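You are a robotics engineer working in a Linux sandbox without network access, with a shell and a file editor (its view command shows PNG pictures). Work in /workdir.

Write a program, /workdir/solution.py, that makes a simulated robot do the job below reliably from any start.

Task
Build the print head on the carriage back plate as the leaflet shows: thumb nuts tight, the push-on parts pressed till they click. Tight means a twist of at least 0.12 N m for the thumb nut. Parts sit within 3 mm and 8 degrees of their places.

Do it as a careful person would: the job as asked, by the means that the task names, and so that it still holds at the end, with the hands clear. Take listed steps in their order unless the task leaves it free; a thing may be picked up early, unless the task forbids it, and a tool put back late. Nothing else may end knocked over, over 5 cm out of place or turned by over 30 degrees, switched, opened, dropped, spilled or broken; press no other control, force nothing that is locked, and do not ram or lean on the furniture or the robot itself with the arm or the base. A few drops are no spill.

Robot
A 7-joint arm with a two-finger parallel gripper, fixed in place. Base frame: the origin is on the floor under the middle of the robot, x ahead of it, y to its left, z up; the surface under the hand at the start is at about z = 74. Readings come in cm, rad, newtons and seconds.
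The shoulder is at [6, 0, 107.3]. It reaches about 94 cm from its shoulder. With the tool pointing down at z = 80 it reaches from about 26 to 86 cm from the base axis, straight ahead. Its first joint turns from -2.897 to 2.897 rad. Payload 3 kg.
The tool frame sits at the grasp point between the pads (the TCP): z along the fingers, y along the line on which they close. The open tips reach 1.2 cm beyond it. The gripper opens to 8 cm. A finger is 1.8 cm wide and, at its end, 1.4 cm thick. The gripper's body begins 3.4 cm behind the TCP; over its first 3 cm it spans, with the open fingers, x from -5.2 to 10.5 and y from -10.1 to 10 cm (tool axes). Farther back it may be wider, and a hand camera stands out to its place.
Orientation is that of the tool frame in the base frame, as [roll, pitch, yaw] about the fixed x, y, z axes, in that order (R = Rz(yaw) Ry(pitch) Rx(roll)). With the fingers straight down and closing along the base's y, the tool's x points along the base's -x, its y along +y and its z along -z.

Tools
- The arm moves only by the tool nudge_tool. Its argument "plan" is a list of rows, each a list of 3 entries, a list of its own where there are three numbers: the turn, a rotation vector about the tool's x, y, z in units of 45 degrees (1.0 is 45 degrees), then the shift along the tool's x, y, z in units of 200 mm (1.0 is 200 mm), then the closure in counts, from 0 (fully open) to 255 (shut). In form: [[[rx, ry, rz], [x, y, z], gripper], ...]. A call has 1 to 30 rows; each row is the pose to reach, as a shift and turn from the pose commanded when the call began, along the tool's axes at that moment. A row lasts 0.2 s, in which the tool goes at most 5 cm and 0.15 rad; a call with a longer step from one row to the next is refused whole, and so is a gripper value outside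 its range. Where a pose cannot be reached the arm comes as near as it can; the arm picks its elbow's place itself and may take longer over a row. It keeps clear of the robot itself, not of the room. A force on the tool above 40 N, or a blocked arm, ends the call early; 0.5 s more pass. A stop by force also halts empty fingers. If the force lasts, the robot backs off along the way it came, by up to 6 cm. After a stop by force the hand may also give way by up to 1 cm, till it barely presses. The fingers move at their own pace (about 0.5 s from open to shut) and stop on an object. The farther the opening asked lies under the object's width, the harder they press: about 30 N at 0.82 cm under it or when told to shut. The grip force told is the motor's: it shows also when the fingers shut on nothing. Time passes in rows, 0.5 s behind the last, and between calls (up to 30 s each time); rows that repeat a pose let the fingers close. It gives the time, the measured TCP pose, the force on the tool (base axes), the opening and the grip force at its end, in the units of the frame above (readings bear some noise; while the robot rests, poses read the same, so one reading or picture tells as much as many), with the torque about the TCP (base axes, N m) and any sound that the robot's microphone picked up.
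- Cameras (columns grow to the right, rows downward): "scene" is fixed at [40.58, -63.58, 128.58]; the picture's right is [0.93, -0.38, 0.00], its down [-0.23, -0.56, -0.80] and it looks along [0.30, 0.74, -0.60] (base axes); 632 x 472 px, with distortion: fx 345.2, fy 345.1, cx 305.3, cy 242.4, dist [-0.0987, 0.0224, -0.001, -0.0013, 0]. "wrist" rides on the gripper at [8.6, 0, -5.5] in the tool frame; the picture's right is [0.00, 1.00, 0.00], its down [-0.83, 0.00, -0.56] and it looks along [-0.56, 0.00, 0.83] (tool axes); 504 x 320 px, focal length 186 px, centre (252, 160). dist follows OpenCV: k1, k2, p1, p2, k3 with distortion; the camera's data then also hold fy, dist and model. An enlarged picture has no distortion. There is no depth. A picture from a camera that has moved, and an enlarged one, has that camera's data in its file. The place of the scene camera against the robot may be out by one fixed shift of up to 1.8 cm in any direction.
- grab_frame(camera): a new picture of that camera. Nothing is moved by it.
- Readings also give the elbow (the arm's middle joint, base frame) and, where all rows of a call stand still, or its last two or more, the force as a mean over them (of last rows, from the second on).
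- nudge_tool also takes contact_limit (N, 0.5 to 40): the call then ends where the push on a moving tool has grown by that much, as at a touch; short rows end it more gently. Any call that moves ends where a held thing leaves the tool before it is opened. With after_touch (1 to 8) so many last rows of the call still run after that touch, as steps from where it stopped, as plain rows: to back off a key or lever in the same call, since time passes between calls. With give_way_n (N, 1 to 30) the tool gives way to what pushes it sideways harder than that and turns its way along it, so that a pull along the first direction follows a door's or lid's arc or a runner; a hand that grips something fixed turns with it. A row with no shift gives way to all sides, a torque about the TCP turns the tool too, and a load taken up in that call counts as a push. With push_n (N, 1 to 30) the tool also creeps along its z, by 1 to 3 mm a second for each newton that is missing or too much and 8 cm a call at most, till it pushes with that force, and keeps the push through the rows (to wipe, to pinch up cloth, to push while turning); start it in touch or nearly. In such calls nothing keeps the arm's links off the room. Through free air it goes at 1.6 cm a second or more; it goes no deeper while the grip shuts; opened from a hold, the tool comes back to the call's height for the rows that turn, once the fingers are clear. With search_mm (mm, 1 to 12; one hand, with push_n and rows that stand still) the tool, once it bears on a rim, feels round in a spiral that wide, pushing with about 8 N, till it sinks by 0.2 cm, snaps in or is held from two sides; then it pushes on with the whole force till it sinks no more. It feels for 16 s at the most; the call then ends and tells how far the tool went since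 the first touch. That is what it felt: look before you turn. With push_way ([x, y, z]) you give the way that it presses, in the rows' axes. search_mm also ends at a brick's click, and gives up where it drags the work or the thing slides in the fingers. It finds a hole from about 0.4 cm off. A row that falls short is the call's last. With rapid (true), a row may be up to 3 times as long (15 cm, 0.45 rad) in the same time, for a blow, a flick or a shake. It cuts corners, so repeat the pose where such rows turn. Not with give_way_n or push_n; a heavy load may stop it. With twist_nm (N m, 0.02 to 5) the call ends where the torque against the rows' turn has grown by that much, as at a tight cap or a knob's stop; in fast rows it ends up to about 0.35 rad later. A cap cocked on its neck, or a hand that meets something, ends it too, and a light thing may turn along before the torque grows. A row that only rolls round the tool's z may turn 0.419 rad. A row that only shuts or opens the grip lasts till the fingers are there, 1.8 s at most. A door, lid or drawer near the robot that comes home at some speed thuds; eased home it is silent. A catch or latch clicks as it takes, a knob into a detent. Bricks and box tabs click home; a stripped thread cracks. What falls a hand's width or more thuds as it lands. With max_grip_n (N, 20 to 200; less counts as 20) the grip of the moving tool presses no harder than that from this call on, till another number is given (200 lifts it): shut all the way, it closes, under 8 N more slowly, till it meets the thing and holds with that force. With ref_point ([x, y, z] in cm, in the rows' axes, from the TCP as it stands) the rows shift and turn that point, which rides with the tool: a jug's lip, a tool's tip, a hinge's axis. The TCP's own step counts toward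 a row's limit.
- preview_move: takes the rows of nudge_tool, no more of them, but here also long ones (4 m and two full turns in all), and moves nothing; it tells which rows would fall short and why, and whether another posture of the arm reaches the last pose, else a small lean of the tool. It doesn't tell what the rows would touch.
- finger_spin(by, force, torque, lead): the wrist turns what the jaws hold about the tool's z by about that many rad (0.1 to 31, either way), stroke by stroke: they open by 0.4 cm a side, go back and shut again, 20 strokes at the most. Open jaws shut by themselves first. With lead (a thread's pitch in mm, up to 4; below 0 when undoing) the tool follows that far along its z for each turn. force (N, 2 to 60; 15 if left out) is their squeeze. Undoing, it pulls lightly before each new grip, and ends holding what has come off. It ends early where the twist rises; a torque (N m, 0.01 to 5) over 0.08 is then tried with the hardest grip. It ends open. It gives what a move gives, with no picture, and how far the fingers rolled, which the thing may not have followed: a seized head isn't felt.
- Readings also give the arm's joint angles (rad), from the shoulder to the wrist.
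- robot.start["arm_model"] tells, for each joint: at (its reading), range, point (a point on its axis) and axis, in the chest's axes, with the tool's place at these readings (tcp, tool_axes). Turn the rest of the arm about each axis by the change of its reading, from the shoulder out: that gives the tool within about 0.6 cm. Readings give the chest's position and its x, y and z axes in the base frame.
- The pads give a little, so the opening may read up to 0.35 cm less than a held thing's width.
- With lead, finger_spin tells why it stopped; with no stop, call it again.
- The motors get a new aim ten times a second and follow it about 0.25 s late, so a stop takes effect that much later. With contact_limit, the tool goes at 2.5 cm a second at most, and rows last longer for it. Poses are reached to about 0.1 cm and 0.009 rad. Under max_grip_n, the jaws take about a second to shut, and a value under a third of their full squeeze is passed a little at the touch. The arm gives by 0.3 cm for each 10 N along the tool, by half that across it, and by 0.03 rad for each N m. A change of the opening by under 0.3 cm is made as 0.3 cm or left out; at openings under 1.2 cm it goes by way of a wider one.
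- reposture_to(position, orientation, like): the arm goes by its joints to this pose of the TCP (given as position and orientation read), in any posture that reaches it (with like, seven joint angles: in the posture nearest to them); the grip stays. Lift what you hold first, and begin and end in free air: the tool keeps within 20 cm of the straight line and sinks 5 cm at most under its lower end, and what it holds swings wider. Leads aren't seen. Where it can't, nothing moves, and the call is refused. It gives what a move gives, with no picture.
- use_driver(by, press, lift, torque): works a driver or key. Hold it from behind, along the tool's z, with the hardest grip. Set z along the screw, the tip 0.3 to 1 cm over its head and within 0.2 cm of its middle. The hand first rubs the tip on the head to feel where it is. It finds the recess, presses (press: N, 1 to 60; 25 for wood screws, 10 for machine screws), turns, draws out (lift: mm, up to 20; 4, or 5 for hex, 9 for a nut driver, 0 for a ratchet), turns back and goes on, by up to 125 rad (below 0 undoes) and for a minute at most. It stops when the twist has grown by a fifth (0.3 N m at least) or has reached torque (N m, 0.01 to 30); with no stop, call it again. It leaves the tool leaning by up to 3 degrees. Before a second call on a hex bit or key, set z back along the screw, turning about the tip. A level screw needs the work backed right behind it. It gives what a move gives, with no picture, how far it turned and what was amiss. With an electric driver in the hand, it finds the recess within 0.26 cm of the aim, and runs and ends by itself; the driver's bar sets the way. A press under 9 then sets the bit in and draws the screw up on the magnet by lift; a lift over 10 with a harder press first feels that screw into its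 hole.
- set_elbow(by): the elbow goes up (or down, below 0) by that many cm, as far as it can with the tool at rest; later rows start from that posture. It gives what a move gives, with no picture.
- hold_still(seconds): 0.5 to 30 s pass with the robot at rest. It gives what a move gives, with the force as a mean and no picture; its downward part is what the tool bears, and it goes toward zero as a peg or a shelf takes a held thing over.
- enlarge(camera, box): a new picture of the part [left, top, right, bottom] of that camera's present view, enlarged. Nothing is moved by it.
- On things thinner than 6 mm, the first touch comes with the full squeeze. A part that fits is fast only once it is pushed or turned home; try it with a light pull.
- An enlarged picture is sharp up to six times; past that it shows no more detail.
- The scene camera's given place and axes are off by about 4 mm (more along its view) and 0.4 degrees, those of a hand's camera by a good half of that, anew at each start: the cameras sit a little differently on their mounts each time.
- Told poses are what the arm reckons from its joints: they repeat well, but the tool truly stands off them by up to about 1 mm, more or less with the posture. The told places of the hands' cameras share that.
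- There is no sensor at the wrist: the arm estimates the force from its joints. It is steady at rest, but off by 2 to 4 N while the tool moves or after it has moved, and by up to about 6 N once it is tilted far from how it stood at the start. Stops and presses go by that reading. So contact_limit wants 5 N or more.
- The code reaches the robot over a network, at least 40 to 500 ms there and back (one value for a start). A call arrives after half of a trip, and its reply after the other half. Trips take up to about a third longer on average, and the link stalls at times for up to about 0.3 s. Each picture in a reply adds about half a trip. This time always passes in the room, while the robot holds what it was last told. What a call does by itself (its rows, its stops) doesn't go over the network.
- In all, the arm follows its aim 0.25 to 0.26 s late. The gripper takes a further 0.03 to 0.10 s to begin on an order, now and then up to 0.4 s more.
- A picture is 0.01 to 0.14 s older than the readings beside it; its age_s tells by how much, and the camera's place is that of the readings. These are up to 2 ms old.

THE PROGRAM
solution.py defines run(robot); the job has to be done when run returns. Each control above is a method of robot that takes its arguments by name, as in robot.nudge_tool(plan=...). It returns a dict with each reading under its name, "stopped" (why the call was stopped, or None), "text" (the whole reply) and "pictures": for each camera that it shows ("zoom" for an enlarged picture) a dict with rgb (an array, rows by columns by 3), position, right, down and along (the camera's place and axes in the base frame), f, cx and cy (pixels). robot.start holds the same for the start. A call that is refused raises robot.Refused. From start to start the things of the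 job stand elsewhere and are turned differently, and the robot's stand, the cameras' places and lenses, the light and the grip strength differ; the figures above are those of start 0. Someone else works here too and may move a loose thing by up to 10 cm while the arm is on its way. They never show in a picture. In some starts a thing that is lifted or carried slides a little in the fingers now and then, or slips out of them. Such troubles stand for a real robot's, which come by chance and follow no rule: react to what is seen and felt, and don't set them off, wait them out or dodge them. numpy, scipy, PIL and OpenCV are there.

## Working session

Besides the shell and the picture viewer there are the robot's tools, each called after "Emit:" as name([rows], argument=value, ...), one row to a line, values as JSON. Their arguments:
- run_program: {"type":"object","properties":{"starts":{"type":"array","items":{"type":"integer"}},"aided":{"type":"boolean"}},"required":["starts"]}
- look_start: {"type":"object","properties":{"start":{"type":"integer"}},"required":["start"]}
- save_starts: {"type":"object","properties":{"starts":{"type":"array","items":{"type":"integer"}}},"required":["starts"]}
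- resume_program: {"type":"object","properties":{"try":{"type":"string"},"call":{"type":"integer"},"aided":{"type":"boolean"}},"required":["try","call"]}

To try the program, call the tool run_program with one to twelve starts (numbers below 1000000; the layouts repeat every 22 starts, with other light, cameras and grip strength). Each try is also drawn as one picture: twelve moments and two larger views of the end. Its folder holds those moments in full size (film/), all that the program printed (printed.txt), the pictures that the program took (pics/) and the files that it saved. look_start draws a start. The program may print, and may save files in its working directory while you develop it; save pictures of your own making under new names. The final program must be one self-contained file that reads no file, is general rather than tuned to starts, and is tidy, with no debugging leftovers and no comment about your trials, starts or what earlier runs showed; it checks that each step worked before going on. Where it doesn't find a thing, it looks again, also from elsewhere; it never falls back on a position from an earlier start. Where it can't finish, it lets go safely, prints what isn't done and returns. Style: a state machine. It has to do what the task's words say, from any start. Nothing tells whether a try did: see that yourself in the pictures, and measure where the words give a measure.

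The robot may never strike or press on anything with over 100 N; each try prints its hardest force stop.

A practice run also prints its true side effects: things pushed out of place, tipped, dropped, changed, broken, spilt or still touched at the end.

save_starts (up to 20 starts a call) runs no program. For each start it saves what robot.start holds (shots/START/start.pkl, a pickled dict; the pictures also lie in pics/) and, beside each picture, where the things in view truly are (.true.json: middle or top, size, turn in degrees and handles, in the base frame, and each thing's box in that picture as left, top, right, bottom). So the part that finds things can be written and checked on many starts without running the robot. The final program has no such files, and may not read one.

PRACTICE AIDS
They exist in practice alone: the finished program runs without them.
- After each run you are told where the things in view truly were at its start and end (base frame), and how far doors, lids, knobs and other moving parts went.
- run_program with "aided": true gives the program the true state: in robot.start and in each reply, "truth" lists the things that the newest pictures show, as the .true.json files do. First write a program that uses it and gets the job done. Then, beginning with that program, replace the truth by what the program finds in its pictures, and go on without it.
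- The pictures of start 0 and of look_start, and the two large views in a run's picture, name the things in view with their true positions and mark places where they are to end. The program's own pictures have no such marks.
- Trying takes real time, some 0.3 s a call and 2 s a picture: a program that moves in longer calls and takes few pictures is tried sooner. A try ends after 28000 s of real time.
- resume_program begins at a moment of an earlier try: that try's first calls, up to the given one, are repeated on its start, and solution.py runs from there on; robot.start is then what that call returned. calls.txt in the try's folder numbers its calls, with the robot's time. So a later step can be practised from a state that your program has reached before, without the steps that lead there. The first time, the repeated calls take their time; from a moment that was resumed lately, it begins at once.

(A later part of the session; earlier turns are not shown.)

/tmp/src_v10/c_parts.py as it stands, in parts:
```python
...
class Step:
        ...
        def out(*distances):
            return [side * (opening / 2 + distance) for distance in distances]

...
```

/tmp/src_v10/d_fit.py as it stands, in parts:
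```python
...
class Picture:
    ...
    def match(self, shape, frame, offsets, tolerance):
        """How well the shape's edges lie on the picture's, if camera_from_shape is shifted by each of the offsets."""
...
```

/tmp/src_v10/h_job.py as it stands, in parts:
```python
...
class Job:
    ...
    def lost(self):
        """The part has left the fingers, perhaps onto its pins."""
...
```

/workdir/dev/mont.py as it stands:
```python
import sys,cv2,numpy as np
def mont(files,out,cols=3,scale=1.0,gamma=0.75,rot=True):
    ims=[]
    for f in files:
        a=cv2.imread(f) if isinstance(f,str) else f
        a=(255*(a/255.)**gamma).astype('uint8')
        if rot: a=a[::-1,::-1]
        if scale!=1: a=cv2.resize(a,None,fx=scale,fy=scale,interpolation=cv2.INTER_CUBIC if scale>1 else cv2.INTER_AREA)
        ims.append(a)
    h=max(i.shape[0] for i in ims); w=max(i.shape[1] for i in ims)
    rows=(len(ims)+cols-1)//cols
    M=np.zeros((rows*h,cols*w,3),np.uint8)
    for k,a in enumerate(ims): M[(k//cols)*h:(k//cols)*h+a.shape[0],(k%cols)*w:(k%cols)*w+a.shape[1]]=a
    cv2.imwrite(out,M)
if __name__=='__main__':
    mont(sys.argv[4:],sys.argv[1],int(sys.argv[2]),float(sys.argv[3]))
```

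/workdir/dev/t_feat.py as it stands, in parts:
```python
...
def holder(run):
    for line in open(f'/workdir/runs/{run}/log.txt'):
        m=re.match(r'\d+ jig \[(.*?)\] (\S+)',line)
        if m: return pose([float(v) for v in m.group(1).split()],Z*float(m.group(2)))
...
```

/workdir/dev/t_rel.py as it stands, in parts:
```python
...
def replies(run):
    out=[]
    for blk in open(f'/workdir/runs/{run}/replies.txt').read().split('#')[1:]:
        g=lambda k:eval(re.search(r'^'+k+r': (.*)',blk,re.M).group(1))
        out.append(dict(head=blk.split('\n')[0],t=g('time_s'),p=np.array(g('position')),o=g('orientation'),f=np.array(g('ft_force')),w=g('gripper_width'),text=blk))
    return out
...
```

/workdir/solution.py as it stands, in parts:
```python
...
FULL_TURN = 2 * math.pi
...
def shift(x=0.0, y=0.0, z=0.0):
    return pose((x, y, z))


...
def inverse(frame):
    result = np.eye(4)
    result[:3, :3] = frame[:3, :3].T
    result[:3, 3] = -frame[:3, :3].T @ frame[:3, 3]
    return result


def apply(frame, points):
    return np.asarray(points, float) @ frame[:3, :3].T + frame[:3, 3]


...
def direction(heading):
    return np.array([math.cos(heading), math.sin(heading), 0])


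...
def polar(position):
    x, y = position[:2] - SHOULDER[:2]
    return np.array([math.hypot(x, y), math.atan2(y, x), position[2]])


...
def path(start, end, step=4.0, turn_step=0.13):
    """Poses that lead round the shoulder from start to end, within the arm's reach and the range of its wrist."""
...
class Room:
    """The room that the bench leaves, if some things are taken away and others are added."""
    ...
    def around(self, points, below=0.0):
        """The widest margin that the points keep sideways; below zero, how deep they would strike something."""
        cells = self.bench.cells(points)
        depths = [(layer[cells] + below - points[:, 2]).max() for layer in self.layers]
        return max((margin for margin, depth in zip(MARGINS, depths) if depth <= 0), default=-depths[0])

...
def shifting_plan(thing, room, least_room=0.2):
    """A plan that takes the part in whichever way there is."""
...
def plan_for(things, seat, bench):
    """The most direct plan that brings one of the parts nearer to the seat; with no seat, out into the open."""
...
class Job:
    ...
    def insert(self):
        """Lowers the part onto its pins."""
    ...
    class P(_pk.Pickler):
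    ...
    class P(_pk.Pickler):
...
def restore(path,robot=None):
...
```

```bash
cd /workdir && cat dev/m_note.py; grep -n -E "^ *(9[2-5][0-9])" runs/042_start216/replies.txt | head -5; head -c 1500 runs/042_start216/replies.txt
```

```text
import sys as _sys, pickle as _pk, time as _tm, traceback as _tb, os as _os
SKIP_NUTS=False
RESUME=None
ONLY_SURVEY=False
DROPS=0.0
ON_JIG=0.8
DROP_KINDS=None
HOT_ERR=0.0
STOP_AT=None
_tos=Job.tool_on_seat
Job.tool_on_seat=lambda s:(shift(*HOT_ERR*s.bench.back.frame[:3,1]) if s.step.kind is HOT_END else np.eye(4))@_tos(s)
_DROPPED=set()
_RNG=[]
_TRUTH={}
_N=[0]; _T0=_tm.time(); _JOB=[None]; _CALLS=[0]
def _fmt(v):
    if isinstance(v,(float,np.floating)): return f'{v:.2f}'
    if isinstance(v,(np.ndarray,list,tuple)):
        try: return '['+' '.join((f'{x:.3f}' if len(v)==6 and i>2 else f'{x:.2f}').replace('0.','.') if abs(x)<1 else f'{x:.2f}' for i,x in enumerate(np.ravel(v)))+']'
        except Exception: return str(v)
    return str(v)
def extra(r):
    std={'stopped','text','time_s','position','orientation','ft_force','wrist_torque','gripper_width','grasp_force','joint angles','elbow','chest position','chest axes','pictures','truth','joints allow a turn about the tool\'s z of','mean force'}
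    d={k:v for k,v in r.items() if k not in std and not k.startswith('stopped')}
    return (str(d) if d else '')+' '+(str(r['stopped']).replace('stopped in ','').replace('the force on the tool changed by as much as was asked','touch').split('; the commanded')[0][:90] if r['stopped'] else '')
def nut_truth(r,seat):
    t=[x for x in r.get('truth',[]) if 'nut' in x['name'] and norm(np.subtract(x['centre'],seat[:3,3]))<2]
    return f"yaw {t[0]['yaw']} z {t[0]['centre'][2]}" if t else ''
_LOG=open('log.txt','w')
def note(*a,pictures=()):
    tag=''
    for p,things in pictures:
        im=cv2.resize((255*(p.rgb[...,::-1]/255.)**0.8).astype('uint8'),None,fx=1,fy=1); keep=p.blockers
        for t in things:
            T=inverse(p.camera)@t.frame
            pts,px,n=p.visible_edges(t.kind.shape,T)
            if not len(pts): continue
            off,w=p.nearest_edges(px,n,2)
            for q,o,ww in zip(px,off,w): cv2.circle(im,tuple(int(round(v*16)) for v in q),10,(0,255,0) if (ww>0 and abs(o)<1.2) else (255,0,255),-1,cv2.LINE_AA,4)
        im=np.ascontiguousarray(im[::-1,::-1]); cv2.putText(im,f'{_N[0]} {a[0]}',(4,16),0,.5,(255,255,255)); cv2.imwrite(f'n{_N[0]:03d}.jpg',im)
        _dump(dict(rgb=p.rgb,f=p.focal,cx=p.centre[0]+.5,cy=p.centre[1]+.5,tool=p.tool,camera=p.camera,things=[(t.kind.name,t.frame) for t in things],opening=_JOB[0].arm.opening,truth=_TRUTH.get(id(p.rgb)),blockers=[(_names().get(id(s)),f) for s,f in keep]),f'n{_N[0]:03d}.pkl')
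        tag+=f' #{_N[0]}'; _N[0]+=1
    _LOG.write(f"{_JOB[0].arm.reply['time_s']:.0f} "+' '.join(_fmt(v) for v in a)+tag+'\n'); _LOG.flush()
def _objects():
    o={}
    for k in (*KINDS,HOLDER,BACK):
        o['K'+k.name]=k; o['S'+k.name]=k.shape
        for i,g in enumerate(k.grips): o[f'G{i}{k.name}']=g
    return o
def _names(): return {id(v):k for k,v in _objects().items()}
def _dump(obj,path):
    names=_names()
    class P(_pk.Pickler):
        def persistent_id(s,o): return 'robot' if isinstance(o,_Spy) else names.get(id(o))
    with open(path,'wb') as f: P(f).dump(obj)
def _load(path,robot=None):
    objs={**_objects(),'robot':robot}
    class U(_pk.Unpickler):
        def persistent_load(s,k): return objs[k]
        def find_class(s,m,n): return globals()[n] if n in('Job','Arm','Eye','Bench','Thing','Step','Plan','Grasp','Picture','Shape','Grip') else super().find_class(m,n)
    return U(open(path,'rb')).load()
def _plain(o):
    if isinstance(o,(Job,Arm,Eye,Bench,Thing,Step,Plan,Grasp)): return o
def checkpoint(job):
    import io,zlib,copyreg
    grid=job.bench.grid; job.bench.grid=None; names=_names()
    class P(_pk.Pickler):
        def persistent_id(s,o): return 'robot' if isinstance(o,_Spy) else ('C'+o.__name__ if o in _CLASSES else None) if isinstance(o,type) else names.get(id(o))
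    b=io.BytesIO(); P(b).dump(job); job.bench.grid=grid
    open(f'state{_CALLS[0]}.z','wb').write(zlib.compress(b.getvalue(),1)); _LOG.write(f'-- call {_CALLS[0]} real {_tm.time()-_T0:.0f}\n')
    if ONLY_SURVEY or (STOP_AT and any(s.thing is not None and s.kind.name==STOP_AT for s in job.steps)): raise StopIteration
_CLASSES=(Job,Arm,Eye,Bench,Thing,Step,Plan,Grasp)
def restore(path,robot=None):
    import io,zlib
    objs={**_objects(),'robot':robot,**{'C'+c.__name__:c for c in _CLASSES}}
    class U(_pk.Unpickler):
        def persistent_load(s,k): return objs[k]
    job=U(io.BytesIO(zlib.decompress(open(path,'rb').read()))).load()
    job.bench.grid=Bench(job.bench.holder.frame).grid
    for k,v in vars(Bench(job.bench.holder.frame)).items(): job.bench.__dict__.setdefault(k,v)
    return job
class _Spy:
    def __init__(s,r): s._r=r; s.start=r.start; s.Refused=r.Refused; s.f=open('replies.txt','w')
    def __getattr__(s,name):
        def call(**k):
            job=_JOB[0]; cut=None
            if DROPS and name=='nudge_tool' and job.hold is not None and 'contact_limit' not in k and len(k['plan'])>2 and _sys._getframe(4).f_code.co_name=='carry' and job.steps.index(job.step) not in _DROPPED:
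                if not _RNG: _RNG.append(np.random.default_rng(int(abs(s.start['position'][0])*1000)+int(_tm.time())))
                g=_RNG[0]; _DROPPED.add(job.steps.index(job.step))
                if g.random()<DROPS and (DROP_KINDS is None or job.step.kind.name in DROP_KINDS):
                    rel=[apply(inverse(job.bench.holder.frame)@job.arm.aim,np.array(row[1])*20) for row in k['plan']]
                    on=[i for i,p in enumerate(rel) if abs(p[0])<8.5+job.step.kind.radius*.5 and abs(p[1]-.5)<5+job.step.kind.radius*.5]
                    cut=int(g.choice(on[:max(1,len(on)-1)])) if on and g.random()<ON_JIG else int(g.integers(len(rel)))
                    rows=(k['plan']+k['plan'][-1:]*2)[:cut+3]; wide=closure_for(job.arm.opening+0.5)
                    _CALLS[0]+=1; s._r.nudge_tool(plan=[[a,b,wide if i>=cut else c] for i,(a,b,c) in enumerate(rows)])
                    k=dict(plan=[[[0,0,0],[0,0,0],255]])
            _CALLS[0]+=1; r=getattr(s._r,name)(**k)
            if name=='enlarge' and 'truth' in r: _TRUTH[id(r['pictures']['zoom']['rgb'])]=r['truth']
            if cut is not None: r=dict(r,stopped='injected drop')
            if name not in('enlarge','grab_frame'): s.f.write(f"#{_CALLS[0]} {name} { {a:(b if a!='plan' else len(b)) for a,b in k.items()} }\n{r['text']}\n"); s.f.flush()
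            for line in r['text'].split('\n'):
                if any(w in line for w in('sound','heard','thud','crack','left the')): _LOG.write(f"{r['time_s']:.0f} ! {line}\n")
            return r
        return call
def run(robot):
    spy=_Spy(robot)
    if RESUME:
        js=[(restore(f'/workdir/runs/{r}/state{c}.z',spy),c) for r,c in (RESUME if isinstance(RESUME,list) else [RESUME])]
        j,_CALLS[0]=min(js,key=lambda jc:norm(np.subtract(jc[0].arm.reply['position'],spy.start['position'])))
        j.__dict__.setdefault('faint',[]); j.__dict__.setdefault('pushes',0)
        for s,n in zip(j.steps,leaflet()): vars(s).update({k:v for k,v in vars(n).items() if k not in('thing','tries','sure')})
    else: j=Job(spy)
    _JOB[0]=j
    try: j.run(j.choose) if RESUME else j.run()
    except StopIteration: pass
    except Exception: print(_tb.format_exc()[-900:])
    finally:
        if j.bench: 
            cv2.imwrite('map.png',cv2.applyColorMap((np.sqrt(j.bench.heights()/30)*255).astype('u1'),cv2.COLORMAP_TURBO)[::-1])
        print('done',sum(s.thing is not None for s in j.steps),'real',round(_tm.time()-_T0),'cpu',round(_tm.process_time()))
#1 nudge_tool {'plan': 1, 'max_grip_n': 100}
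time_s: 0.8
position: [31.23, 46.47, 108.82]
orientation: [-3.142, 0.0, -3.141]
ft_force: [0.0, -0.1, 0.0]
mean force: [-0.01, 0.01, -0.01]
wrist_torque: [0.0, 0.0, 0.01]
gripper_width: 8.01
grasp_force: 0.0
joint angles: [1.04, -0.068, 0.033, 2.105, 0.002, 1.107, 1.072]
elbow: [8.81, 5.39, 139.4]
joints allow a turn about the tool's z of: [0.873, -4.712]
chest position: [-0.0, -0.0, 107.3]
chest axes: [[1.0, 0.0, 0.0], [0.0, 1.0, 0.0], [0.0, 0.0, 1.0]]
#7 nudge_tool {'plan': 11}
time_s: 5.0
position: [60.58, 31.62, 84.98]
orientation: [3.14, -0.002, 2.362]
ft_force: [-1.6, -0.3, -0.9]
wrist_torque: [0.18, -0.38, 0.09]
gripper_width: 8.01
grasp_force: 0.1
joint angles: [0.691, 0.553, -0.173, 1.904, 0.145, 0.695, 1.211]
elbow: [25.01, 13.91, 129.9]
joints allow a turn about the tool's z of: [1.396, -5.411]
chest position: [-0.01, -0.0, 107.3]
chest axes: [[1.0, 0.0, 0.0001], [0.0, 1.0, 0.0001], [-0.0001, -0.0001, 1.0]]
#9 nudge_tool {'plan': 12}
time_s: 8.1
position: [60.57, 31.65, 84.98]
orientation: [-3.138, 0.002, -2.419]
ft_force: [0.5, 1.0, -1.4]
wrist_torque: [-0.16, 0.11, 0.11]
gripper_width: 8.01
grasp_force: 0.1
joint angles: [0.447, 0.546, 0.082, 1.908, -0.073, 0.688, -0.15]
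elbow: [26.8, 10.81, 130.01]
joints allow a turn about the tool's z of: [2.793, -4.014]
chest position: [-0.0, -0.0, 107.3]
chest axes: [[1.0, 0.0, 0.0], [0.0, 1.0, 0.0], [0.0, 0.0, 1.0]]
#11 nudge_tool {'plan': 12}
time_s: 11.2
position: [60.51, 31.61
```

```bash
cd /workdir && cat > dev/rep.py <<'EOF'
import sys,re
run,a,b=sys.argv[1],int(sys.argv[2]),int(sys.argv[3])
for blk in open(f'/workdir/runs/{run}/replies.txt').read().split('\n#'):
    blk=blk.lstrip('#'); n=int(blk.split()[0])
    if a<=n<=b:
        L=blk.split('\n'); keep=[l for l in L[1:] if not l.startswith(('chest','elbow','joints allow','mean force'))]
        print('#'+L[0],'|',' | '.join(keep).replace('gripper_width','w').replace('grasp_force','gf').replace('wrist_torque','T').replace('orientation','o').replace('position','p').replace('joint angles','q').replace('; the commanded pose is now the measured one',''))
EOF
python3 dev/rep.py 042_start216 34 45; echo; python3 dev/rep.py 042_start216 561 583
```

```text
#35 nudge_tool {'plan': 22} | time_s: 57.7 | p: [85.24, 7.55, 92.2] | o: [-3.138, -0.518, -0.53] | ft_force: [-0.6, -0.5, -0.5] | T: [0.12, -0.14, 0.04] | w: 4.89 | gf: 0.0 | q: [0.136, 0.773, -0.017, 1.431, -0.552, 0.585, -2.075]
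#36 nudge_tool {'plan': 4} | time_s: 59.2 | p: [85.27, 7.63, 91.83] | o: [-3.14, -0.628, -0.129] | ft_force: [-0.8, -0.6, -1.3] | T: [0.17, -0.26, 0.22] | w: 4.89 | gf: 0.1 | q: [0.003, 0.752, 0.079, 1.564, -0.654, 0.251, -2.381]
#37 nudge_tool {'plan': 3} | time_s: 60.5 | p: [85.2, 7.6, 81.61] | o: [-3.138, -0.628, -0.131] | ft_force: [-0.9, 0.3, -0.9] | T: [0.06, -0.27, 0.1] | w: 4.89 | gf: 0.0 | q: [0.077, 0.956, -0.04, 1.477, -0.723, 0.12, -2.253]
#39 nudge_tool {'plan': 1} | time_s: 62.6 | p: [85.2, 7.57, 80.59] | o: [-3.14, -0.628, -0.122] | ft_force: [0.0, -0.8, -1.3] | T: [0.19, -0.24, 0.29] | w: 4.89 | gf: 0.0 | q: [0.077, 0.979, -0.044, 1.463, -0.726, 0.108, -2.255]
#40 nudge_tool {'plan': 6, 'contact_limit': 12} | time_s: 64.6 | p: [85.25, 7.63, 77.89] | o: [-3.138, -0.628, -0.124] | ft_force: [-1.0, -1.4, -1.5] | T: [0.32, -0.18, 0.3] | w: 4.89 | gf: 0.2 | q: [0.091, 1.045, -0.066, 1.417, -0.733, 0.084, -2.231] | stopped in row 6: the force on the tool changed by as much as was asked; the commanded pose now lies on the row's line, as far along as the tool got
#41 nudge_tool {'plan': 2} | time_s: 65.6 | p: [85.22, 7.46, 81.83] | o: [-3.14, -0.628, -0.122] | ft_force: [-0.1, 0.7, -1.4] | T: [-0.07, -0.14, 0.2] | w: 4.89 | gf: 0.0 | q: [0.061, 0.951, -0.023, 1.478, -0.735, 0.124, -2.262]
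#42 nudge_tool {'plan': 3} | time_s: 67.0 | p: [85.17, 7.57, 91.74] | o: [-3.14, -0.628, -0.122] | ft_force: [-0.2, -0.2, -0.9] | T: [0.11, -0.19, 0.21] | w: 4.89 | gf: 0.0 | q: [-0.026, 0.754, 0.11, 1.566, -0.691, 0.257, -2.367]
#43 nudge_tool {'plan': 22} | time_s: 71.9 | p: [84.16, 6.85, 94.2] | o: [-3.142, -0.021, -2.264] | ft_force: [1.6, 0.5, -1.8] | T: [0.0, 0.06, 0.11] | w: 8.01 | gf: 0.1 | q: [0.098, 0.977, -0.014, 0.883, -0.003, 1.295, -0.787]
#44 nudge_tool {'plan': 5} | time_s: 73.6 | p: [85.36, 6.78, 94.83] | o: [3.142, 0.124, -2.753] | ft_force: [-0.6, -0.2, -1.0] | T: [0.16, -0.16, 0.19] | w: 8.01 | gf: 0.2 | q: [0.113, 0.89, -0.059, 1.056, 0.094, 1.079, -0.351]

#562 nudge_tool {'plan': 16} | time_s: 926.2 | p: [85.19, 7.51, 82.59] | o: [-3.138, -0.628, -0.129] | ft_force: [-1.8, -0.7, -0.5] | T: [0.1, -0.25, 0.13] | w: 4.86 | gf: 0.0 | q: [-0.244, 0.993, 0.38, 1.422, -1.267, 0.325, -2.004]
#563 nudge_tool {'plan': 1} | time_s: 927.0 | p: [85.19, 7.46, 80.87] | o: [-3.136, -0.63, -0.133] | ft_force: [-0.7, -0.3, -0.8] | T: [0.1, -0.14, 0.13] | w: 4.86 | gf: 0.1 | q: [-0.227, 1.026, 0.354, 1.396, -1.288, 0.305, -1.972]
#565 nudge_tool {'plan': 1} | time_s: 929.1 | p: [85.18, 7.6, 79.84] | o: [3.138, -0.623, -0.119] | ft_force: [0.1, 0.5, -1.1] | T: [0.12, -0.2, 0.18] | w: 4.86 | gf: 0.0 | q: [-0.222, 1.049, 0.351, 1.379, -1.29, 0.305, -1.984]
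#566 nudge_tool {'plan': 6, 'contact_limit': 12} | time_s: 930.9 | p: [85.21, 7.54, 76.91] | o: [-3.142, -0.625, -0.12] | ft_force: [-0.9, -1.6, 1.0] | T: [0.26, -0.24, 0.17] | w: 4.84 | gf: 0.1 | q: [-0.197, 1.114, 0.318, 1.326, -1.316, 0.278, -1.951]
#567 nudge_tool {'plan': 1, 'max_grip_n': 100} | time_s: 931.9 | p: [85.16, 7.59, 76.86] | o: [-3.142, -0.628, -0.125] | ft_force: [-1.5, 0.1, -0.3] | T: [0.19, -0.3, 0.07] | w: 3.98 | gf: 28.6 | q: [-0.19, 1.112, 0.309, 1.328, -1.323, 0.278, -1.932]
#568 nudge_tool {'plan': 2} | time_s: 933.2 | p: [85.18, 7.55, 82.28] | o: [3.14, -0.628, -0.125] | ft_force: [-0.6, -0.8, -1.0] | T: [0.17, -0.07, 0.13] | w: 0.0 | gf: 21.5 | q: [-0.23, 0.995, 0.361, 1.419, -1.258, 0.316, -2.002] | stopped in row 2: the held thing left the tool
#569 nudge_tool {'plan': 3} | time_s: 934.5 | p: [85.18, 7.55, 91.46] | o: [3.141, -0.627, -0.126] | ft_force: [-0.9, 0.1, -0.7] | T: [0.0, -0.14, 0.03] | w: 0.0 | gf: 20.9 | q: [-0.307, 0.829, 0.473, 1.513, -1.115, 0.408, -2.149]
#570 nudge_tool {'plan': 22} | time_s: 939.5 | p: [84.51, 6.83, 94.33] | o: [3.14, 0.009, -2.349] | ft_force: [-0.3, -1.0, -1.3] | T: [0.16, -0.06, 0.08] | w: 8.01 | gf: 0.1 | q: [-0.103, 1.002, 0.377, 0.89, -0.323, 1.29, -0.597]
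#571 nudge_tool {'plan': 4} | time_s: 941.0 | p: [85.32, 6.74, 94.83] | o: [3.138, 0.126, -2.756] | ft_force: [-0.1, 0.5, -2.2] | T: [0.07, -0.05, -0.07] | w: 8.01 | gf: 0.1 | q: [-0.155, 0.925, 0.396, 1.056, -0.305, 1.096, -0.187]
#573 nudge_tool {'plan': 22} | time_s: 948.9 | p: [86.92, 6.4, 92.01] | o: [3.14, -0.491, -0.506] | ft_force: [-0.5, 0.5, 0.2] | T: [0.06, -0.1, 0.02] | w: 5.51 | gf: 0.1 | q: [-0.211, 0.899, 0.468, 1.29, -0.937, 0.771, -1.997]
#574 nudge_tool {'plan': 5} | time_s: 950.5 | p: [87.3, 6.23, 91.29] | o: [3.135, -0.632, 0.003] | ft_force: [-1.7, 1.0, 0.3] | T: [-0.01, -0.06, -0.02] | w: 5.51 | gf: 0.2 | q: [-0.368, 0.918, 0.543, 1.426, -1.051, 0.387, -2.4]
#575 nudge_tool {'plan': 3} | time_s: 951.7 | p: [87.31, 6.19, 82.37] | o: [3.138, -0.63, 0.0] | ft_force: [0.0, -1.3, 0.4] | T: [0.12, -0.04, 0.14] | w: 5.51 | gf: 0.0 | q: [-0.286, 1.072, 0.424, 1.332, -1.133, 0.286, -2.306]
#577 nudge_tool {'plan': 1} | time_s: 954.0 | p: [87.23, 6.17, 81.33] | o: [3.138, -0.628, -0.002] | ft_force: [0.3, -0.2, 1.8] | T: [0.05, 0.06, 0.0] | w: 5.51 | gf: 0.1 | q: [-0.278, 1.091, 0.412, 1.319, -1.141, 0.276, -2.295]
#578 nudge_tool {'plan': 6, 'contact_limit': 12} | time_s: 955.7 | p: [87.14, 6.16, 78.32] | o: [3.138, -0.628, 0.0] | ft_force: [-0.2, -0.9, -0.3] | T: [0.21, -0.17, 0.18] | w: 5.51 | gf: 0.0 | q: [-0.251, 1.154, 0.375, 1.272, -1.161, 0.246, -2.271]
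#579 nudge_tool {'plan': 1, 'max_grip_n': 100} | time_s: 957.2 | p: [87.2, 6.09, 78.29] | o: [-3.141, -0.626, -0.004] | ft_force: [-0.7, 0.0, -0.2] | T: [0.13, -0.16, 0.1] | w: 4.08 | gf: 28.8 | q: [-0.257, 1.157, 0.382, 1.269, -1.154, 0.25, -2.283]
#580 nudge_tool {'plan': 2} | time_s: 958.5 | p: [87.25, 6.09, 84.97] | o: [3.141, -0.63, -0.002] | ft_force: [0.2, -0.3, -1.1] | T: [0.1, -0.16, 0.11] | w: 0.0 | gf: 21.7 | q: [-0.307, 1.019, 0.449, 1.372, -1.098, 0.305, -2.337] | stopped in row 2: the held thing left the tool
#581 nudge_tool {'plan': 2} | time_s: 959.5 | p: [87.22, 6.14, 90.82] | o: [-3.14, -0.628, -0.004] | ft_force: [-1.9, -0.9, -1.5] | T: [0.19, -0.37, 0.09] | w: 0.0 | gf: 21.7 | q: [-0.356, 0.918, 0.524, 1.428, -1.028, 0.372, -2.407]
#582 nudge_tool {'plan': 22} | time_s: 964.5 | p: [84.0, 5.48, 94.01] | o: [-3.141, -0.044, -2.176] | ft_force: [1.1, -0.5, 0.2] | T: [0.0, -0.02, 0.05] | w: 8.01 | gf: 0.1 | q: [-0.098, 1.009, 0.356, 0.874, -0.342, 1.332, -0.773]
#583 nudge_tool {'plan': 6} | time_s: 966.3 | p: [85.66, 5.55, 94.74] | o: [3.14, 0.121, -2.769] | ft_force: [-0.9, -0.6, -0.7] | T: [0.01, -0.11, 0.08] | w: 8.01 | gf: 0.1 | q: [-0.143, 0.937, 0.36, 1.025, -0.279, 1.11, -0.201]
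```

```bash
cd /workdir && python3 dev/mont.py /tmp/m.png 3 1 runs/042_start216/n010.jpg runs/042_start216/n011.jpg runs/042_start216/n123.jpg runs/042_start216/n124.jpg runs/042_start216/n125.jpg runs/042_start216/n126.jpg
```

```text
(no output)
```

View /tmp/m.png

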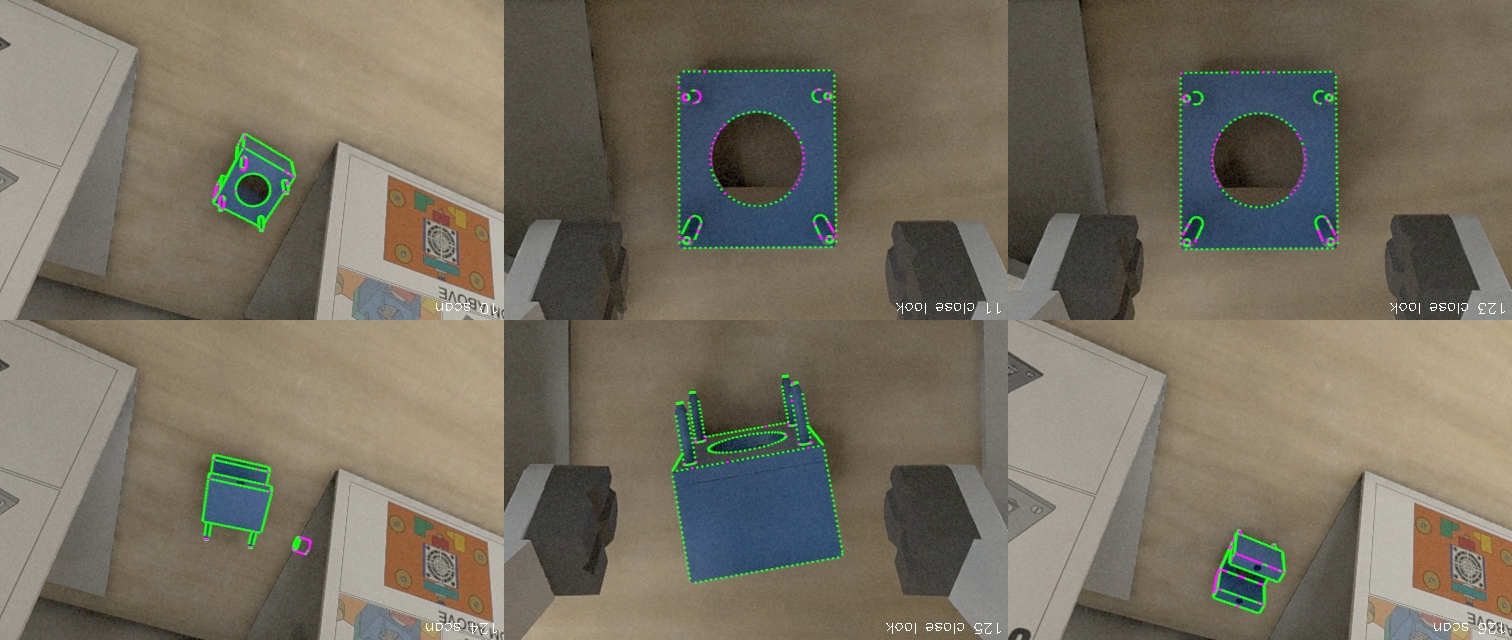

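```bash
cd /workdir && grep -H "back off" runs/03[5-9]*/log.txt runs/04*/log.txt | cut -c6-150; echo; for d in runs/037* runs/042*; do awk -v d=$d '/ approach /{a=$0} /close look/{ if ($4<0.45) {print d, a; getline; getline b; print "     ", substr($0,1,130)} }' $d/log.txt | cut -c1-150; done | head -70
```

```text
037_start207/log.txt:196 back off 3.28 [.01 .03 .06 .003 -.002 -.003] {'stops so far': '1, the hardest at 40 N'} row 6: the force on the tool pas
041_start207/log.txt:925 back off 5.48 [-.05 -.01 .13 .003 -.002 .004] {'stops so far': '2, the hardest at 40 N'} row 6: the force on the tool pa
042_start216/log.txt:65 back off 4.89 [.03 .06 .29 .003 -.000 -.001]  row 6: touch

runs/037_start200 159 approach wheel [72.90 27.80 74.50] seat [.00 .00 1.00] 1.05 0.00 0 1.40
      165 scan [72.90 27.80 74.50] [('wheel', [70.7, 34.4, 74.5], 0.81)] [('clamp', [70.0, 18.0], 0.78), ('spacer', [83.0, 14.0], 0.63),
runs/037_start204 178 approach wheel [24.57 69.85 74.50] seat [.00 .00 1.00] 2.09 0.00 0 1.40
      188 scan [24.57 69.85 74.50] [('wheel', [31.3, 67.9, 74.5], 0.74)] [] #38
runs/037_start207 820 approach clamp [46.61 61.82 76.24] right [-1.00 -.00 -.00] -3.30 -0.87 0 1.40
      834 scan [46.61 61.82 76.24] [('clamp', [46.5, 61.0, 74.5], 0.64)] [('clamp', [47.0, 63.0], 0.6)] #105
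runs/037_start208 87 approach spacer [18.77 45.62 74.50] seat [.00 .00 1.00] 2.09 0.00 0 1.40
      92 scan [18.77 45.62 74.50] [('spacer', [14.8, 39.8, 74.5], 0.88)] [] #23
runs/037_start208 719 approach clamp [15.19 71.69 76.24] shift [-1.00 -.00 -.00] 1.45 0.00 0 1.40
      731 scan [15.19 71.69 76.24] [('clamp', [13.4, 71.8, 74.5], 0.84)] [('spacer', [29.0, 83.0], 0.66)] #96
runs/037_start210 348 approach thumb nut [72.62 5.92 74.65] seat [-.00 -.00 1.00] 0.52 0.00 0 1.00
      358 scan [72.62 5.92 74.65] [('thumb nut', [78.7, 8.6, 74.6], 0.96)] [('clamp', [72.0, -4.0], 0.53)] #69
runs/037_start211 91 approach spacer [77.34 5.32 74.50] seat [.00 -.00 1.00] 0.26 0.00 0 1.00
      96 scan [77.34 5.32 74.50] [('spacer', [70.6, 6.3, 74.5], 0.88)] [('spacer', [96.0, -8.0], 0.74), ('spacer', [83.0, -4.0], 0.6)] #
runs/042_start212 706 approach thumb nut [73.95 17.88 74.65] seat [.00 -.00 1.00] 0.52 0.00 0 1.00
      714 scan [73.95 17.88 74.65] [('thumb nut', [69.0, 25.0, 74.6], 0.86)] [] #77
runs/042_start213 913 approach hot end [69.18 12.87 75.08] shift [-.00 .00 1.00] 0.07 -0.49 0 1.00
      924 scan [69.18 12.87 75.08] [('hot end', [71.5, 18.0, 75.1], 0.78)] [] #86
runs/042_start216 96 approach spacer [76.54 23.68 74.50] seat [.00 -.00 1.00] 0.52 0.00 0 1.40
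      100 scan [76.54 23.68 74.50] [('spacer', [78.6, 30.1, 74.5], 0.87)] [('spacer', [84.0, 12.0], 0.76)] #19
runs/042_start217 147 approach wheel [36.82 23.87 74.50] seat [.00 .00 1.00] 1.57 0.00 0 1.40
      153 scan [36.82 23.87 74.50] [('wheel', [38.1, 32.9, 74.5], 0.69)] [] #35
runs/042_start220 208 approach wheel [71.09 15.32 74.50] seat [-.00 -.00 1.00] 0.00 0.00 0 0.60
      216 scan [71.09 15.32 74.50] [('wheel', [72.3, 21.0, 74.5], 0.78)] [] #43
runs/042_start223 136 approach wheel [25.08 39.32 74.50] seat [-.00 -.00 1.00] 1.83 0.00 0 1.40
      141 scan [25.08 39.32 74.50] [('wheel', [19.2, 36.6, 74.5], 0.79)] [] #31
runs/042_start224 201 approach wheel [68.90 21.57 74.50] seat [.00 .00 1.00] 1.31 0.00 0 0.60
      206 scan [68.90 21.57 74.50] [('wheel', [69.8, 13.5, 74.5], 0.77)] [] #44
runs/042_start225 115 approach spacer [81.40 30.63 74.50] shift [.00 -.00 1.00] 0.00 0.28 0 1.40
      122 scan [81.40 30.63 74.50] [('spacer', [83.5, 39.3, 74.5], 0.92)] [('spacer', [83.0, 14.0], 0.51), ('spacer', [83.0, 48.0], 0.59
```

```bash
cd /workdir && ls -t dev | head -40; cat dev/t_rel.py; ls runs/042_start225/state*
```

```text
rep.py
m_note.py
final.py
m_slip.py
t_hop.py
t_jam.py
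t_sp2.py
t_checkz.py
t_joints.py
t_spacer.py
t_shares.py
t_cams.py
t_lost.py
t_18.py
t_sim.py
t_det2.py
t_feat.py
lg
m_reach.py
ed.py
t_rel.py
build.py
t_nut.py
m_screw.py
t_dims2.py
t_dims.py
t_bundle.py
t_map.py
t_det.py
t_leaf.py
t_cal2.py
tools.py
t_jig.py
m_collect.py
t_fin2.py
mount0b.npy
t_fin.py
t_ortho.py
mount0.npy
t_cal.py
import sys,re,pickle,glob
sys.path.insert(0,'/workdir/dev'); from tools import *
src=open('/workdir/solution.py').read().replace("_LOG=open('log.txt','w')","_LOG=None"); exec(src)
np.set_printoptions(precision=2,suppress=True,linewidth=200)
def pic(run,n):
    d=_load(f'/workdir/runs/{run}/n{n:03d}.pkl'); p=Picture(d,d['tool'],inverse(d['tool'])@d['camera'])
    o=_objects(); p.blockers=[(o[k] if k else finger_shape(d['opening']),f) for k,f in d['blockers']]
    return p,d
def replies(run):
    out=[]
    for blk in open(f'/workdir/runs/{run}/replies.txt').read().split('#')[1:]:
        g=lambda k:eval(re.search(r'^'+k+r': (.*)',blk,re.M).group(1))
        out.append(dict(head=blk.split('\n')[0],t=g('time_s'),p=np.array(g('position')),o=g('orientation'),f=np.array(g('ft_force')),w=g('gripper_width'),text=blk))
    return out
if __name__=='__main__':
  for run in sys.argv[1:]:
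    R=replies(run); held=None
    for line in open(f'/workdir/runs/{run}/log.txt'):
        w=line.split()
        if w[1]=='held': held=int(w[-1][1:])
        if w[1]=='CHECK' and w[2] in('spacer','wheel'):
            ph,dh=pic(run,held); pc,dc=pic(run,int(w[-1][1:]))
            hold=inverse(ph.tool)@dh['things'][0][1]
            kind={k.name:k for k in KINDS}[w[2]]
            i=max(i for i,r in enumerate(R) if r['t']<=float(w[0])+.5)
            dtool=R[i-1]['p']-R[i]['p']; rel=shift(*dtool)@pc.tool
            f=fit_pose([pc],kind.shape,dc['things'][0][1],(1,1,1,.01,.01,.01),(3,2,2))
            start=dc['things'][0][1].copy(); start[2,3]=(rel@hold)[2,3]
            g=fit_pose([pc],kind.shape,start,(1,1,.001,.01,.01,.01),(5,3,2,2))
            print(run,w[2],'hold',hold[:3,3],'free',(inverse(rel)@f.frame)[:3,3]-hold[:3,3],'zfix',(inverse(rel)@g.frame)[:3,3]-hold[:3,3],'head %.2f'%math.atan2(-rel[0,1],rel[1,1]),R[i-1]['f'],R[i-2]['f'],R[i-1]['p']-R[i-2]['p'])
runs/042_start225/state100.z
runs/042_start225/state102.z
runs/042_start225/state104.z
runs/042_start225/state106.z
runs/042_start225/state108.z
runs/042_start225/state110.z
runs/042_start225/state112.z
runs/042_start225/state114.z
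runs/042_start225/state116.z
runs/042_start225/state118.z
runs/042_start225/state29.z
runs/042_start225/state43.z
runs/042_start225/state57.z
runs/042_start225/state78.z
runs/042_start225/state84.z
runs/042_start225/state86.z
runs/042_start225/state88.z
runs/042_start225/state90.z
runs/042_start225/state92.z
runs/042_start225/state94.z
runs/042_start225/state96.z
runs/042_start225/state98.z
```

```bash
cd /workdir && cat dev/t_sim.py; cat dev/m_reach.py | head -40; cat dev/ed.py
```

```text
# offline: plan the whole job from the first checkpoint of each run, with no physics
exec(open('/workdir/dev/t_feat.py').read().split("def features")[0])
def simulate(job,out):
    b=job.bench; early=hemmed_in(b,job.steps)
    for step in job.steps:
        for tries in range(8):
            if step.thing: break
            early=[t for t in early if t in b.loose]; plan=None
            while early and not plan:
                plan=plan_for(early[:1],None,b); early.pop(0)
            plan=plan or plan_for([t for t in b.loose if t.kind is step.kind],b.seat_of(step),b)
            if not plan: out.append('NO PLAN '+step.kind.name); return
            t=plan.thing; g=plan.grasp; b.loose.remove(t)
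            if plan.drag is not None: b.add(Thing(t.kind,shift(*DRAG*unit(plan.drag))@t.frame)); out.append(f'DRAG {t.kind.name} lean {g.lean:.2f} room {g.room}')
            elif plan.to_seat: step.thing=Thing(step.kind,b.seat_of(step)); b.mounted.append(step.thing)
            else:
                tool=setting_down(plan,plan.hold,b.seat_of(next(s for s in job.steps if s.kind is t.kind)),b)
                if tool is None: out.append('NO ROOM '+t.kind.name); return
                b.add(Thing(t.kind,settled(t.kind,tool@plan.hold)))
                if not plan.turn_up: out.append(f"{t.kind.name}{'' if t.kind is step.kind else '*'}"+(f' l{g.lean:.2f}' if abs(g.lean)>.3 else '')+(f' SKEW{g.skew:.2f}' if g.skew else '')+(f' r{g.room:.1f}' if g.room<.6 else ''))
        if not step.thing: out.append('LOOP '+step.kind.name); return
def one(run):
    f=sorted(glob.glob(f'/workdir/runs/{run}/state*.z'),key=lambda f:int(f.split('state')[1][:-2]))[0]
    job=restore(f); job.steps=leaflet(); job.bench._raise_furniture(); out=[]
    if run=='021_start14':
        for t in job.bench.loose:
            if t.kind is GUARD and t.middle[0]>70: t.kind=FAN
    for k in KINDS:
        L=sorted([t for t in job.bench.loose if t.kind is k],key=lambda t:-t.share)
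        for t in L[sum(s.kind is k for s in job.steps):]: job.bench.loose.remove(t)
    t0=time.time(); simulate(job,out)
    return f"{run} {time.time()-t0:.0f}s: "+'; '.join(out)
runs=[r for r in RUNS if glob.glob(f'/workdir/runs/{r}/state*.z')]; runs=list({r.split('start')[1]:r for r in runs}.values())
if len(sys.argv)>1 and sys.argv[1]=='go':
    from multiprocessing import Pool
    import __main__; __main__.one=one; one.__module__='__main__'
    with Pool(2) as P: print('\n'.join(P.map(one,runs,1)))
import pickle
def run(robot):
    arm=Arm(robot); rng=np.random.default_rng(int(robot.start['position'][0]*1000)%9973)
    arm.move(tool_pose(from_polar(60,0.3,TABLE+12),0.3))
    out=[]
    while len(out)<450:
        r=rng.uniform(72,92); az=0.3+rng.uniform(-0.3,0.6); hd=az+rng.uniform(-1.75,3.3); lean=rng.uniform(-0.9,0.55); z=TABLE+rng.uniform(1.5,12)
        tool=tool_pose(from_polar(r,az,z),hd,lean)
        wrist=tool[:3,3]-20.7*tool[:3,2]-SHOULDER; along=wrist@tool[:3,2]
        stretch=math.hypot(along,norm(wrist-along*tool[:3,2])-8.8)
        if not 62<stretch<72.5 or abs(wrist_roll(tool))>2.55: continue
        poses=path(arm.aim,tool,8,0.3)
        rows=[[(rotvec_of(s)/(math.pi/4)).tolist(),(s[:3,3]/20).tolist(),0] for s in (inverse(arm.aim)@p for p in poses)]
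        try: rep=robot.preview_move(plan=rows)
        except robot.Refused as e: print('refused',e); continue
        out.append((tool,stretch,len(rows),rep['text'],{k:v for k,v in rep.items() if k!='text'}))
    pickle.dump((out,robot.start['arm_model']),open('reach.pkl','wb'))
    print(out[0][3:],out[1][3:])
import glob
def sub(letter,a,b):
    p=glob.glob(f'/workdir/src/{letter}_*.py')[0] if len(letter)==1 else letter
    s=open(p).read(); assert s.count(a)==1,(p,a,s.count(a)); open(p,'w').write(s.replace(a,b))
def between(letter,start,end,new):
    p=glob.glob(f'/workdir/src/{letter}_*.py')[0]
    s=open(p).read(); assert s.count(start)==1,(start,s.count(start)); i=s.index(start); j=s.index(end,i) if end else len(s)
    open(p,'w').write(s[:i]+new+s[j:])
```

```bash
cd /workdir && cat > dev/t_cow.py <<'EOF'
import sys,glob,time
sys.path.insert(0,'/workdir/dev')
src=open('/workdir/solution.py').read().replace("_LOG=open('log.txt','w')","_LOG=None"); exec(src)
np.set_printoptions(precision=1,suppress=True,linewidth=200)
def one(run):
    f=sorted(glob.glob(f'{run}/state*.z'),key=lambda f:int(f.split('state')[1][:-2]))[0]
    job=restore(f); b=job.bench; rng=np.random.default_rng(1); bad=[]; frac=0
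    for t in list(b.loose):
        if polar(t.middle)[0]<72: continue
        room=Room(b,[t]); old=t.frame; n=0; k=0
        for a in np.arange(12)*FULL_TURN/12:
            t.frame=shift(*rng.uniform(5.5,9.5)*direction(a))@old
            if room.around(apply(t.frame,t.kind.shape.points)+0.1*Z)<0.4: continue
            n+=1
            if polar(t.middle)[0]<74: continue
            if not (shifting_plan(t,room) or plan_for([t],None,b)):
                k+=1; bad.append(f'{t.kind.name} r={polar(t.middle)[0]:.1f} xy={apply(inverse(b.holder.frame),t.middle)[:2]}')
        t.frame=old; frac+=k/max(n,1)/20
    return run[-12:],frac,bad
runs={int(r.split('start')[1])%22:r for r in sorted(glob.glob('/workdir/runs/037*')+glob.glob('/workdir/runs/042*'))}
from multiprocessing import Pool
with Pool(2) as P:
    R=P.map(one,list(runs.values()),1)
for r in R:
    if r[2]: print(r[0],f'{r[1]:.3f}','; '.join(r[2]))
print('mean',np.mean([r[1] for r in R]))
EOF
time timeout 570 python3 dev/t_cow.py
```

```text
042_start222 0.025 thumb nut r=92.7 xy=[-29.2  23.2]; thumb nut r=95.8 xy=[-33.9  23.7]; thumb nut r=92.1 xy=[-34.5  18.7]; thumb nut r=92.3 xy=[-38.5  15.7]; thumb nut r=87.5 xy=[-35.1  12.3]; thumb nut r=89.9 xy=[-25.4  22.2]
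042_start223 0.034 guard r=92.9 xy=[-26.   24.1]; guard r=91.7 xy=[-30.  21.]; guard r=94.7 xy=[-35.   21.7]; guard r=90.5 xy=[-34.9  16.9]; guard r=87.6 xy=[-35.4  13.3]; yellow duct r=85.3 xy=[27.5 22.3]; yellow duct r=87.1 xy=[24.  24.8]
042_start224 0.032 wheel r=90.4 xy=[-23.8  28.7]; wheel r=92.8 xy=[-28.5  29.2]; wheel r=88.5 xy=[-29.1  24.2]; wheel r=87.8 xy=[-33.1  21.1]; green duct r=80.1 xy=[26.  24.4]; green duct r=82.4 xy=[30.7 25.7]
042_start225 0.017 spacer r=87.7 xy=[-24.2  27.7]; spacer r=90.0 xy=[-28.5  28.4]; spacer r=86.8 xy=[-30.   24.2]
037_start204 0.079 thumb nut r=90.4 xy=[-7.  21.2]; thumb nut r=91.2 xy=[-10.9  20.9]; thumb nut r=89.0 xy=[-13.   17.9]; thumb nut r=88.4 xy=[-16.8  16. ]; wheel r=88.7 xy=[-9.5 18.7]; wheel r=93.9 xy=[-19.9  20.6]; wheel r=89.7 xy=[-19.9  16.1]; wheel r=87.2 xy=[-22.3  12.2]; hot end r=88.7 xy=[19.8 22.3]; hot end r=86.8 xy=[ 6.6 20. ]; thumb nut r=87.7 xy=[-3.9 19.2]; spacer r=87.0 xy=[ 6.1 20.2]
037_start205 0.021 clamp r=89.9 xy=[28.7 27.7]; clamp r=88.8 xy=[24.2 27.1]; green duct r=88.7 xy=[30.7 26.2]
037_start207 0.052 fan r=91.4 xy=[-18.9  15.4]; fan r=91.9 xy=[-22.7  13.4]; fan r=88.8 xy=[-23.5   9. ]; thumb nut r=88.4 xy=[-6.1 19. ]; shroud r=78.4 xy=[40.  16.4]; green duct r=85.2 xy=[25.5 23.6]
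037_start208 0.017 hot end r=86.5 xy=[26.3 21.1]; hot end r=90.3 xy=[25.5 25.3]
037_start209 0.013 fan r=90.5 xy=[-27.5  24.8]; fan r=88.8 xy=[-30.2  22. ]
037_start210 0.022 hot end r=85.1 xy=[-26.6  21.7]; green duct r=81.7 xy=[30.7 24.9]; green duct r=78.9 xy=[43.5 17.6]
042_start212 0.015 spacer r=91.4 xy=[-26.2  23.5]; spacer r=87.5 xy=[-26.8  18.5]; spacer r=87.3 xy=[-30.8  15.5]
042_start213 0.021 thumb nut r=87.9 xy=[-19.7  20.2]; wheel r=92.9 xy=[-25.5  22.4]; wheel r=91.6 xy=[-28.2  19. ]; wheel r=89.3 xy=[-29.8  14.8]
042_start215 0.039 thumb nut r=91.7 xy=[-27.5  22.1]; thumb nut r=90.4 xy=[-30.2  19.4]; thumb nut r=88.3 xy=[-31.5  16.3]; wheel r=89.5 xy=[-24.1  21.2]; wheel r=89.2 xy=[-27.8  19.3]
042_start216 0.059 clamp r=87.9 xy=[-19.8  16.9]; clamp r=91.0 xy=[-24.1  17.5]; clamp r=88.7 xy=[-25.6  13.4]; clamp r=87.2 xy=[-27.1  10.1]; clamp r=86.3 xy=[-15.1  18.2]; wheel r=87.8 xy=[-19.1  17.2]; shroud r=90.1 xy=[24.2 35.2]; shroud r=84.2 xy=[29.9 29.6]; shroud r=87.2 xy=[27.8 32.6]
042_start220 0.026 thumb nut r=89.0 xy=[-30.2  21.2]; green duct r=83.7 xy=[27.7 28.4]; green duct r=84.7 xy=[23.3 29.9]; green duct r=84.6 xy=[31.4 28.7]
mean 0.023527958152958155
real	0m26.553s
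user	0m51.513s
sys	0m0.613s
```

```bash
cd /workdir && python3 - <<'EOF'
import glob,re,numpy as np,collections
cnt=collections.Counter(); lost=collections.Counter()
for f in sorted(glob.glob('runs/03[5-7]*/log.txt')+glob.glob('runs/042*/log.txt')):
    kind=None; first=False; out=[]
    for l in open(f):
        m=re.match(r'\d+ approach (.*?) \[',l)
        if m: kind=m.group(1)
        if ' gripped ' in l: first=True; cnt[kind]+=1; gf=l.split()[3]
        if ' LOST ' in l: out.append(f'LOST {kind} @{l.split()[0]}'); lost[kind]+=1
        m=re.match(r'(\d+) held ([\d.]+) \[(.*?)\]',l)
        if m and first:
            first=False; v=np.array([float(x) for x in m.group(3).split()])
            if (np.abs(v[:3]).max()>0.22 or np.abs(v[3:]).max()>0.06): out.append(f'{kind} @{m.group(1)} {m.group(2)} [{m.group(3)}]')
    if out: print(f[5:-8],gf,' | '.join(out))
print(cnt,lost)
EOF
```

```text
035_start113 32.40 fan @899 0.89 [-.05 .01 .27 .003 .002 .004] | guard @927 0.89 [.49 .01 .29 -.001 -.017 -.000]
035_start139 29.90 clamp @692 0.89 [-.10 -.01 .06 -.000 -.082 .002]
035_start141 30.60 fan @892 0.85 [.29 -.01 .17 -.007 -.001 .035]
035_start142 28.70 LOST spacer @115 | LOST hot end @757 | fan @1151 0.93 [-.08 .00 .47 .001 .008 -.003]
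035_start6 35.00 hot end @742 0.65 [.38 -.01 .22 -.001 -.002 .004] | clamp @806 0.86 [-.02 -.01 .02 -.000 -.077 .001]
036_start142 28.80 clamp @838 0.83 [-.07 .02 .06 -.003 -.089 .010]
037_start201 37.50 guard @964 0.69 [.53 -.01 .19 -.004 -.008 .003]
037_start205 33.10 clamp @69 0.71 [.39 -.03 -.18 -.008 .001 .009]
037_start207 41.40 spacer @93 0.98 [.29 -.05 -.39 -.000 -.007 .000] | spacer @129 1.00 [.23 -.05 -.22 .000 .000 -.000] | thumb nut @494 1.00 [.17 -.05 -.23 .000 -.008 .000] | thumb nut @598 0.78 [.26 -.04 -.20 -.000 .003 -.000] | LOST thumb nut @614 | fan @1013 0.85 [.26 -.05 .01 -.011 .005 .034] | guard @1056 0.92 [.28 -.05 .16 .002 -.018 -.006]
037_start209 29.90 fan @851 0.91 [-.44 .00 .11 .001 .001 -.015]
037_start210 28.90 LOST hot end @732 | clamp @780 0.71 [.28 .03 -.20 .001 .019 .002]
037_start211 35.20 clamp @734 0.88 [-.08 -.02 .01 .002 -.074 -.000]
042_start216 28.80 clamp @790 0.45 [.24 .04 -.16 .001 -.004 -.000] | LOST green duct @898 | LOST shroud @933 | LOST shroud @958
042_start221 28.30 LOST spacer @87 | LOST hot end @767 | shroud @957 0.76 [-.23 -.00 .09 .000 -.094 -.000]
042_start222 28.20 LOST thumb nut @686
042_start223 34.30 wheel @176 0.97 [-.03 -.02 .24 -.000 -.004 -.000] | LOST thumb nut @370 | guard @919 0.91 [.51 -.01 .46 -.001 .004 .001]
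042_start224 35.70 LOST spacer @63
Counter({'thumb nut': 149, 'spacer': 145, 'wheel': 134, 'clamp': 96, 'hot end': 50, 'yellow duct': 48, 'green duct': 46, 'shroud': 39, 'fan': 38, 'guard': 38, 'front plate': 32}) Counter({'spacer': 3, 'hot end': 3, 'thumb nut': 3, 'shroud': 2, 'green duct': 1})
```

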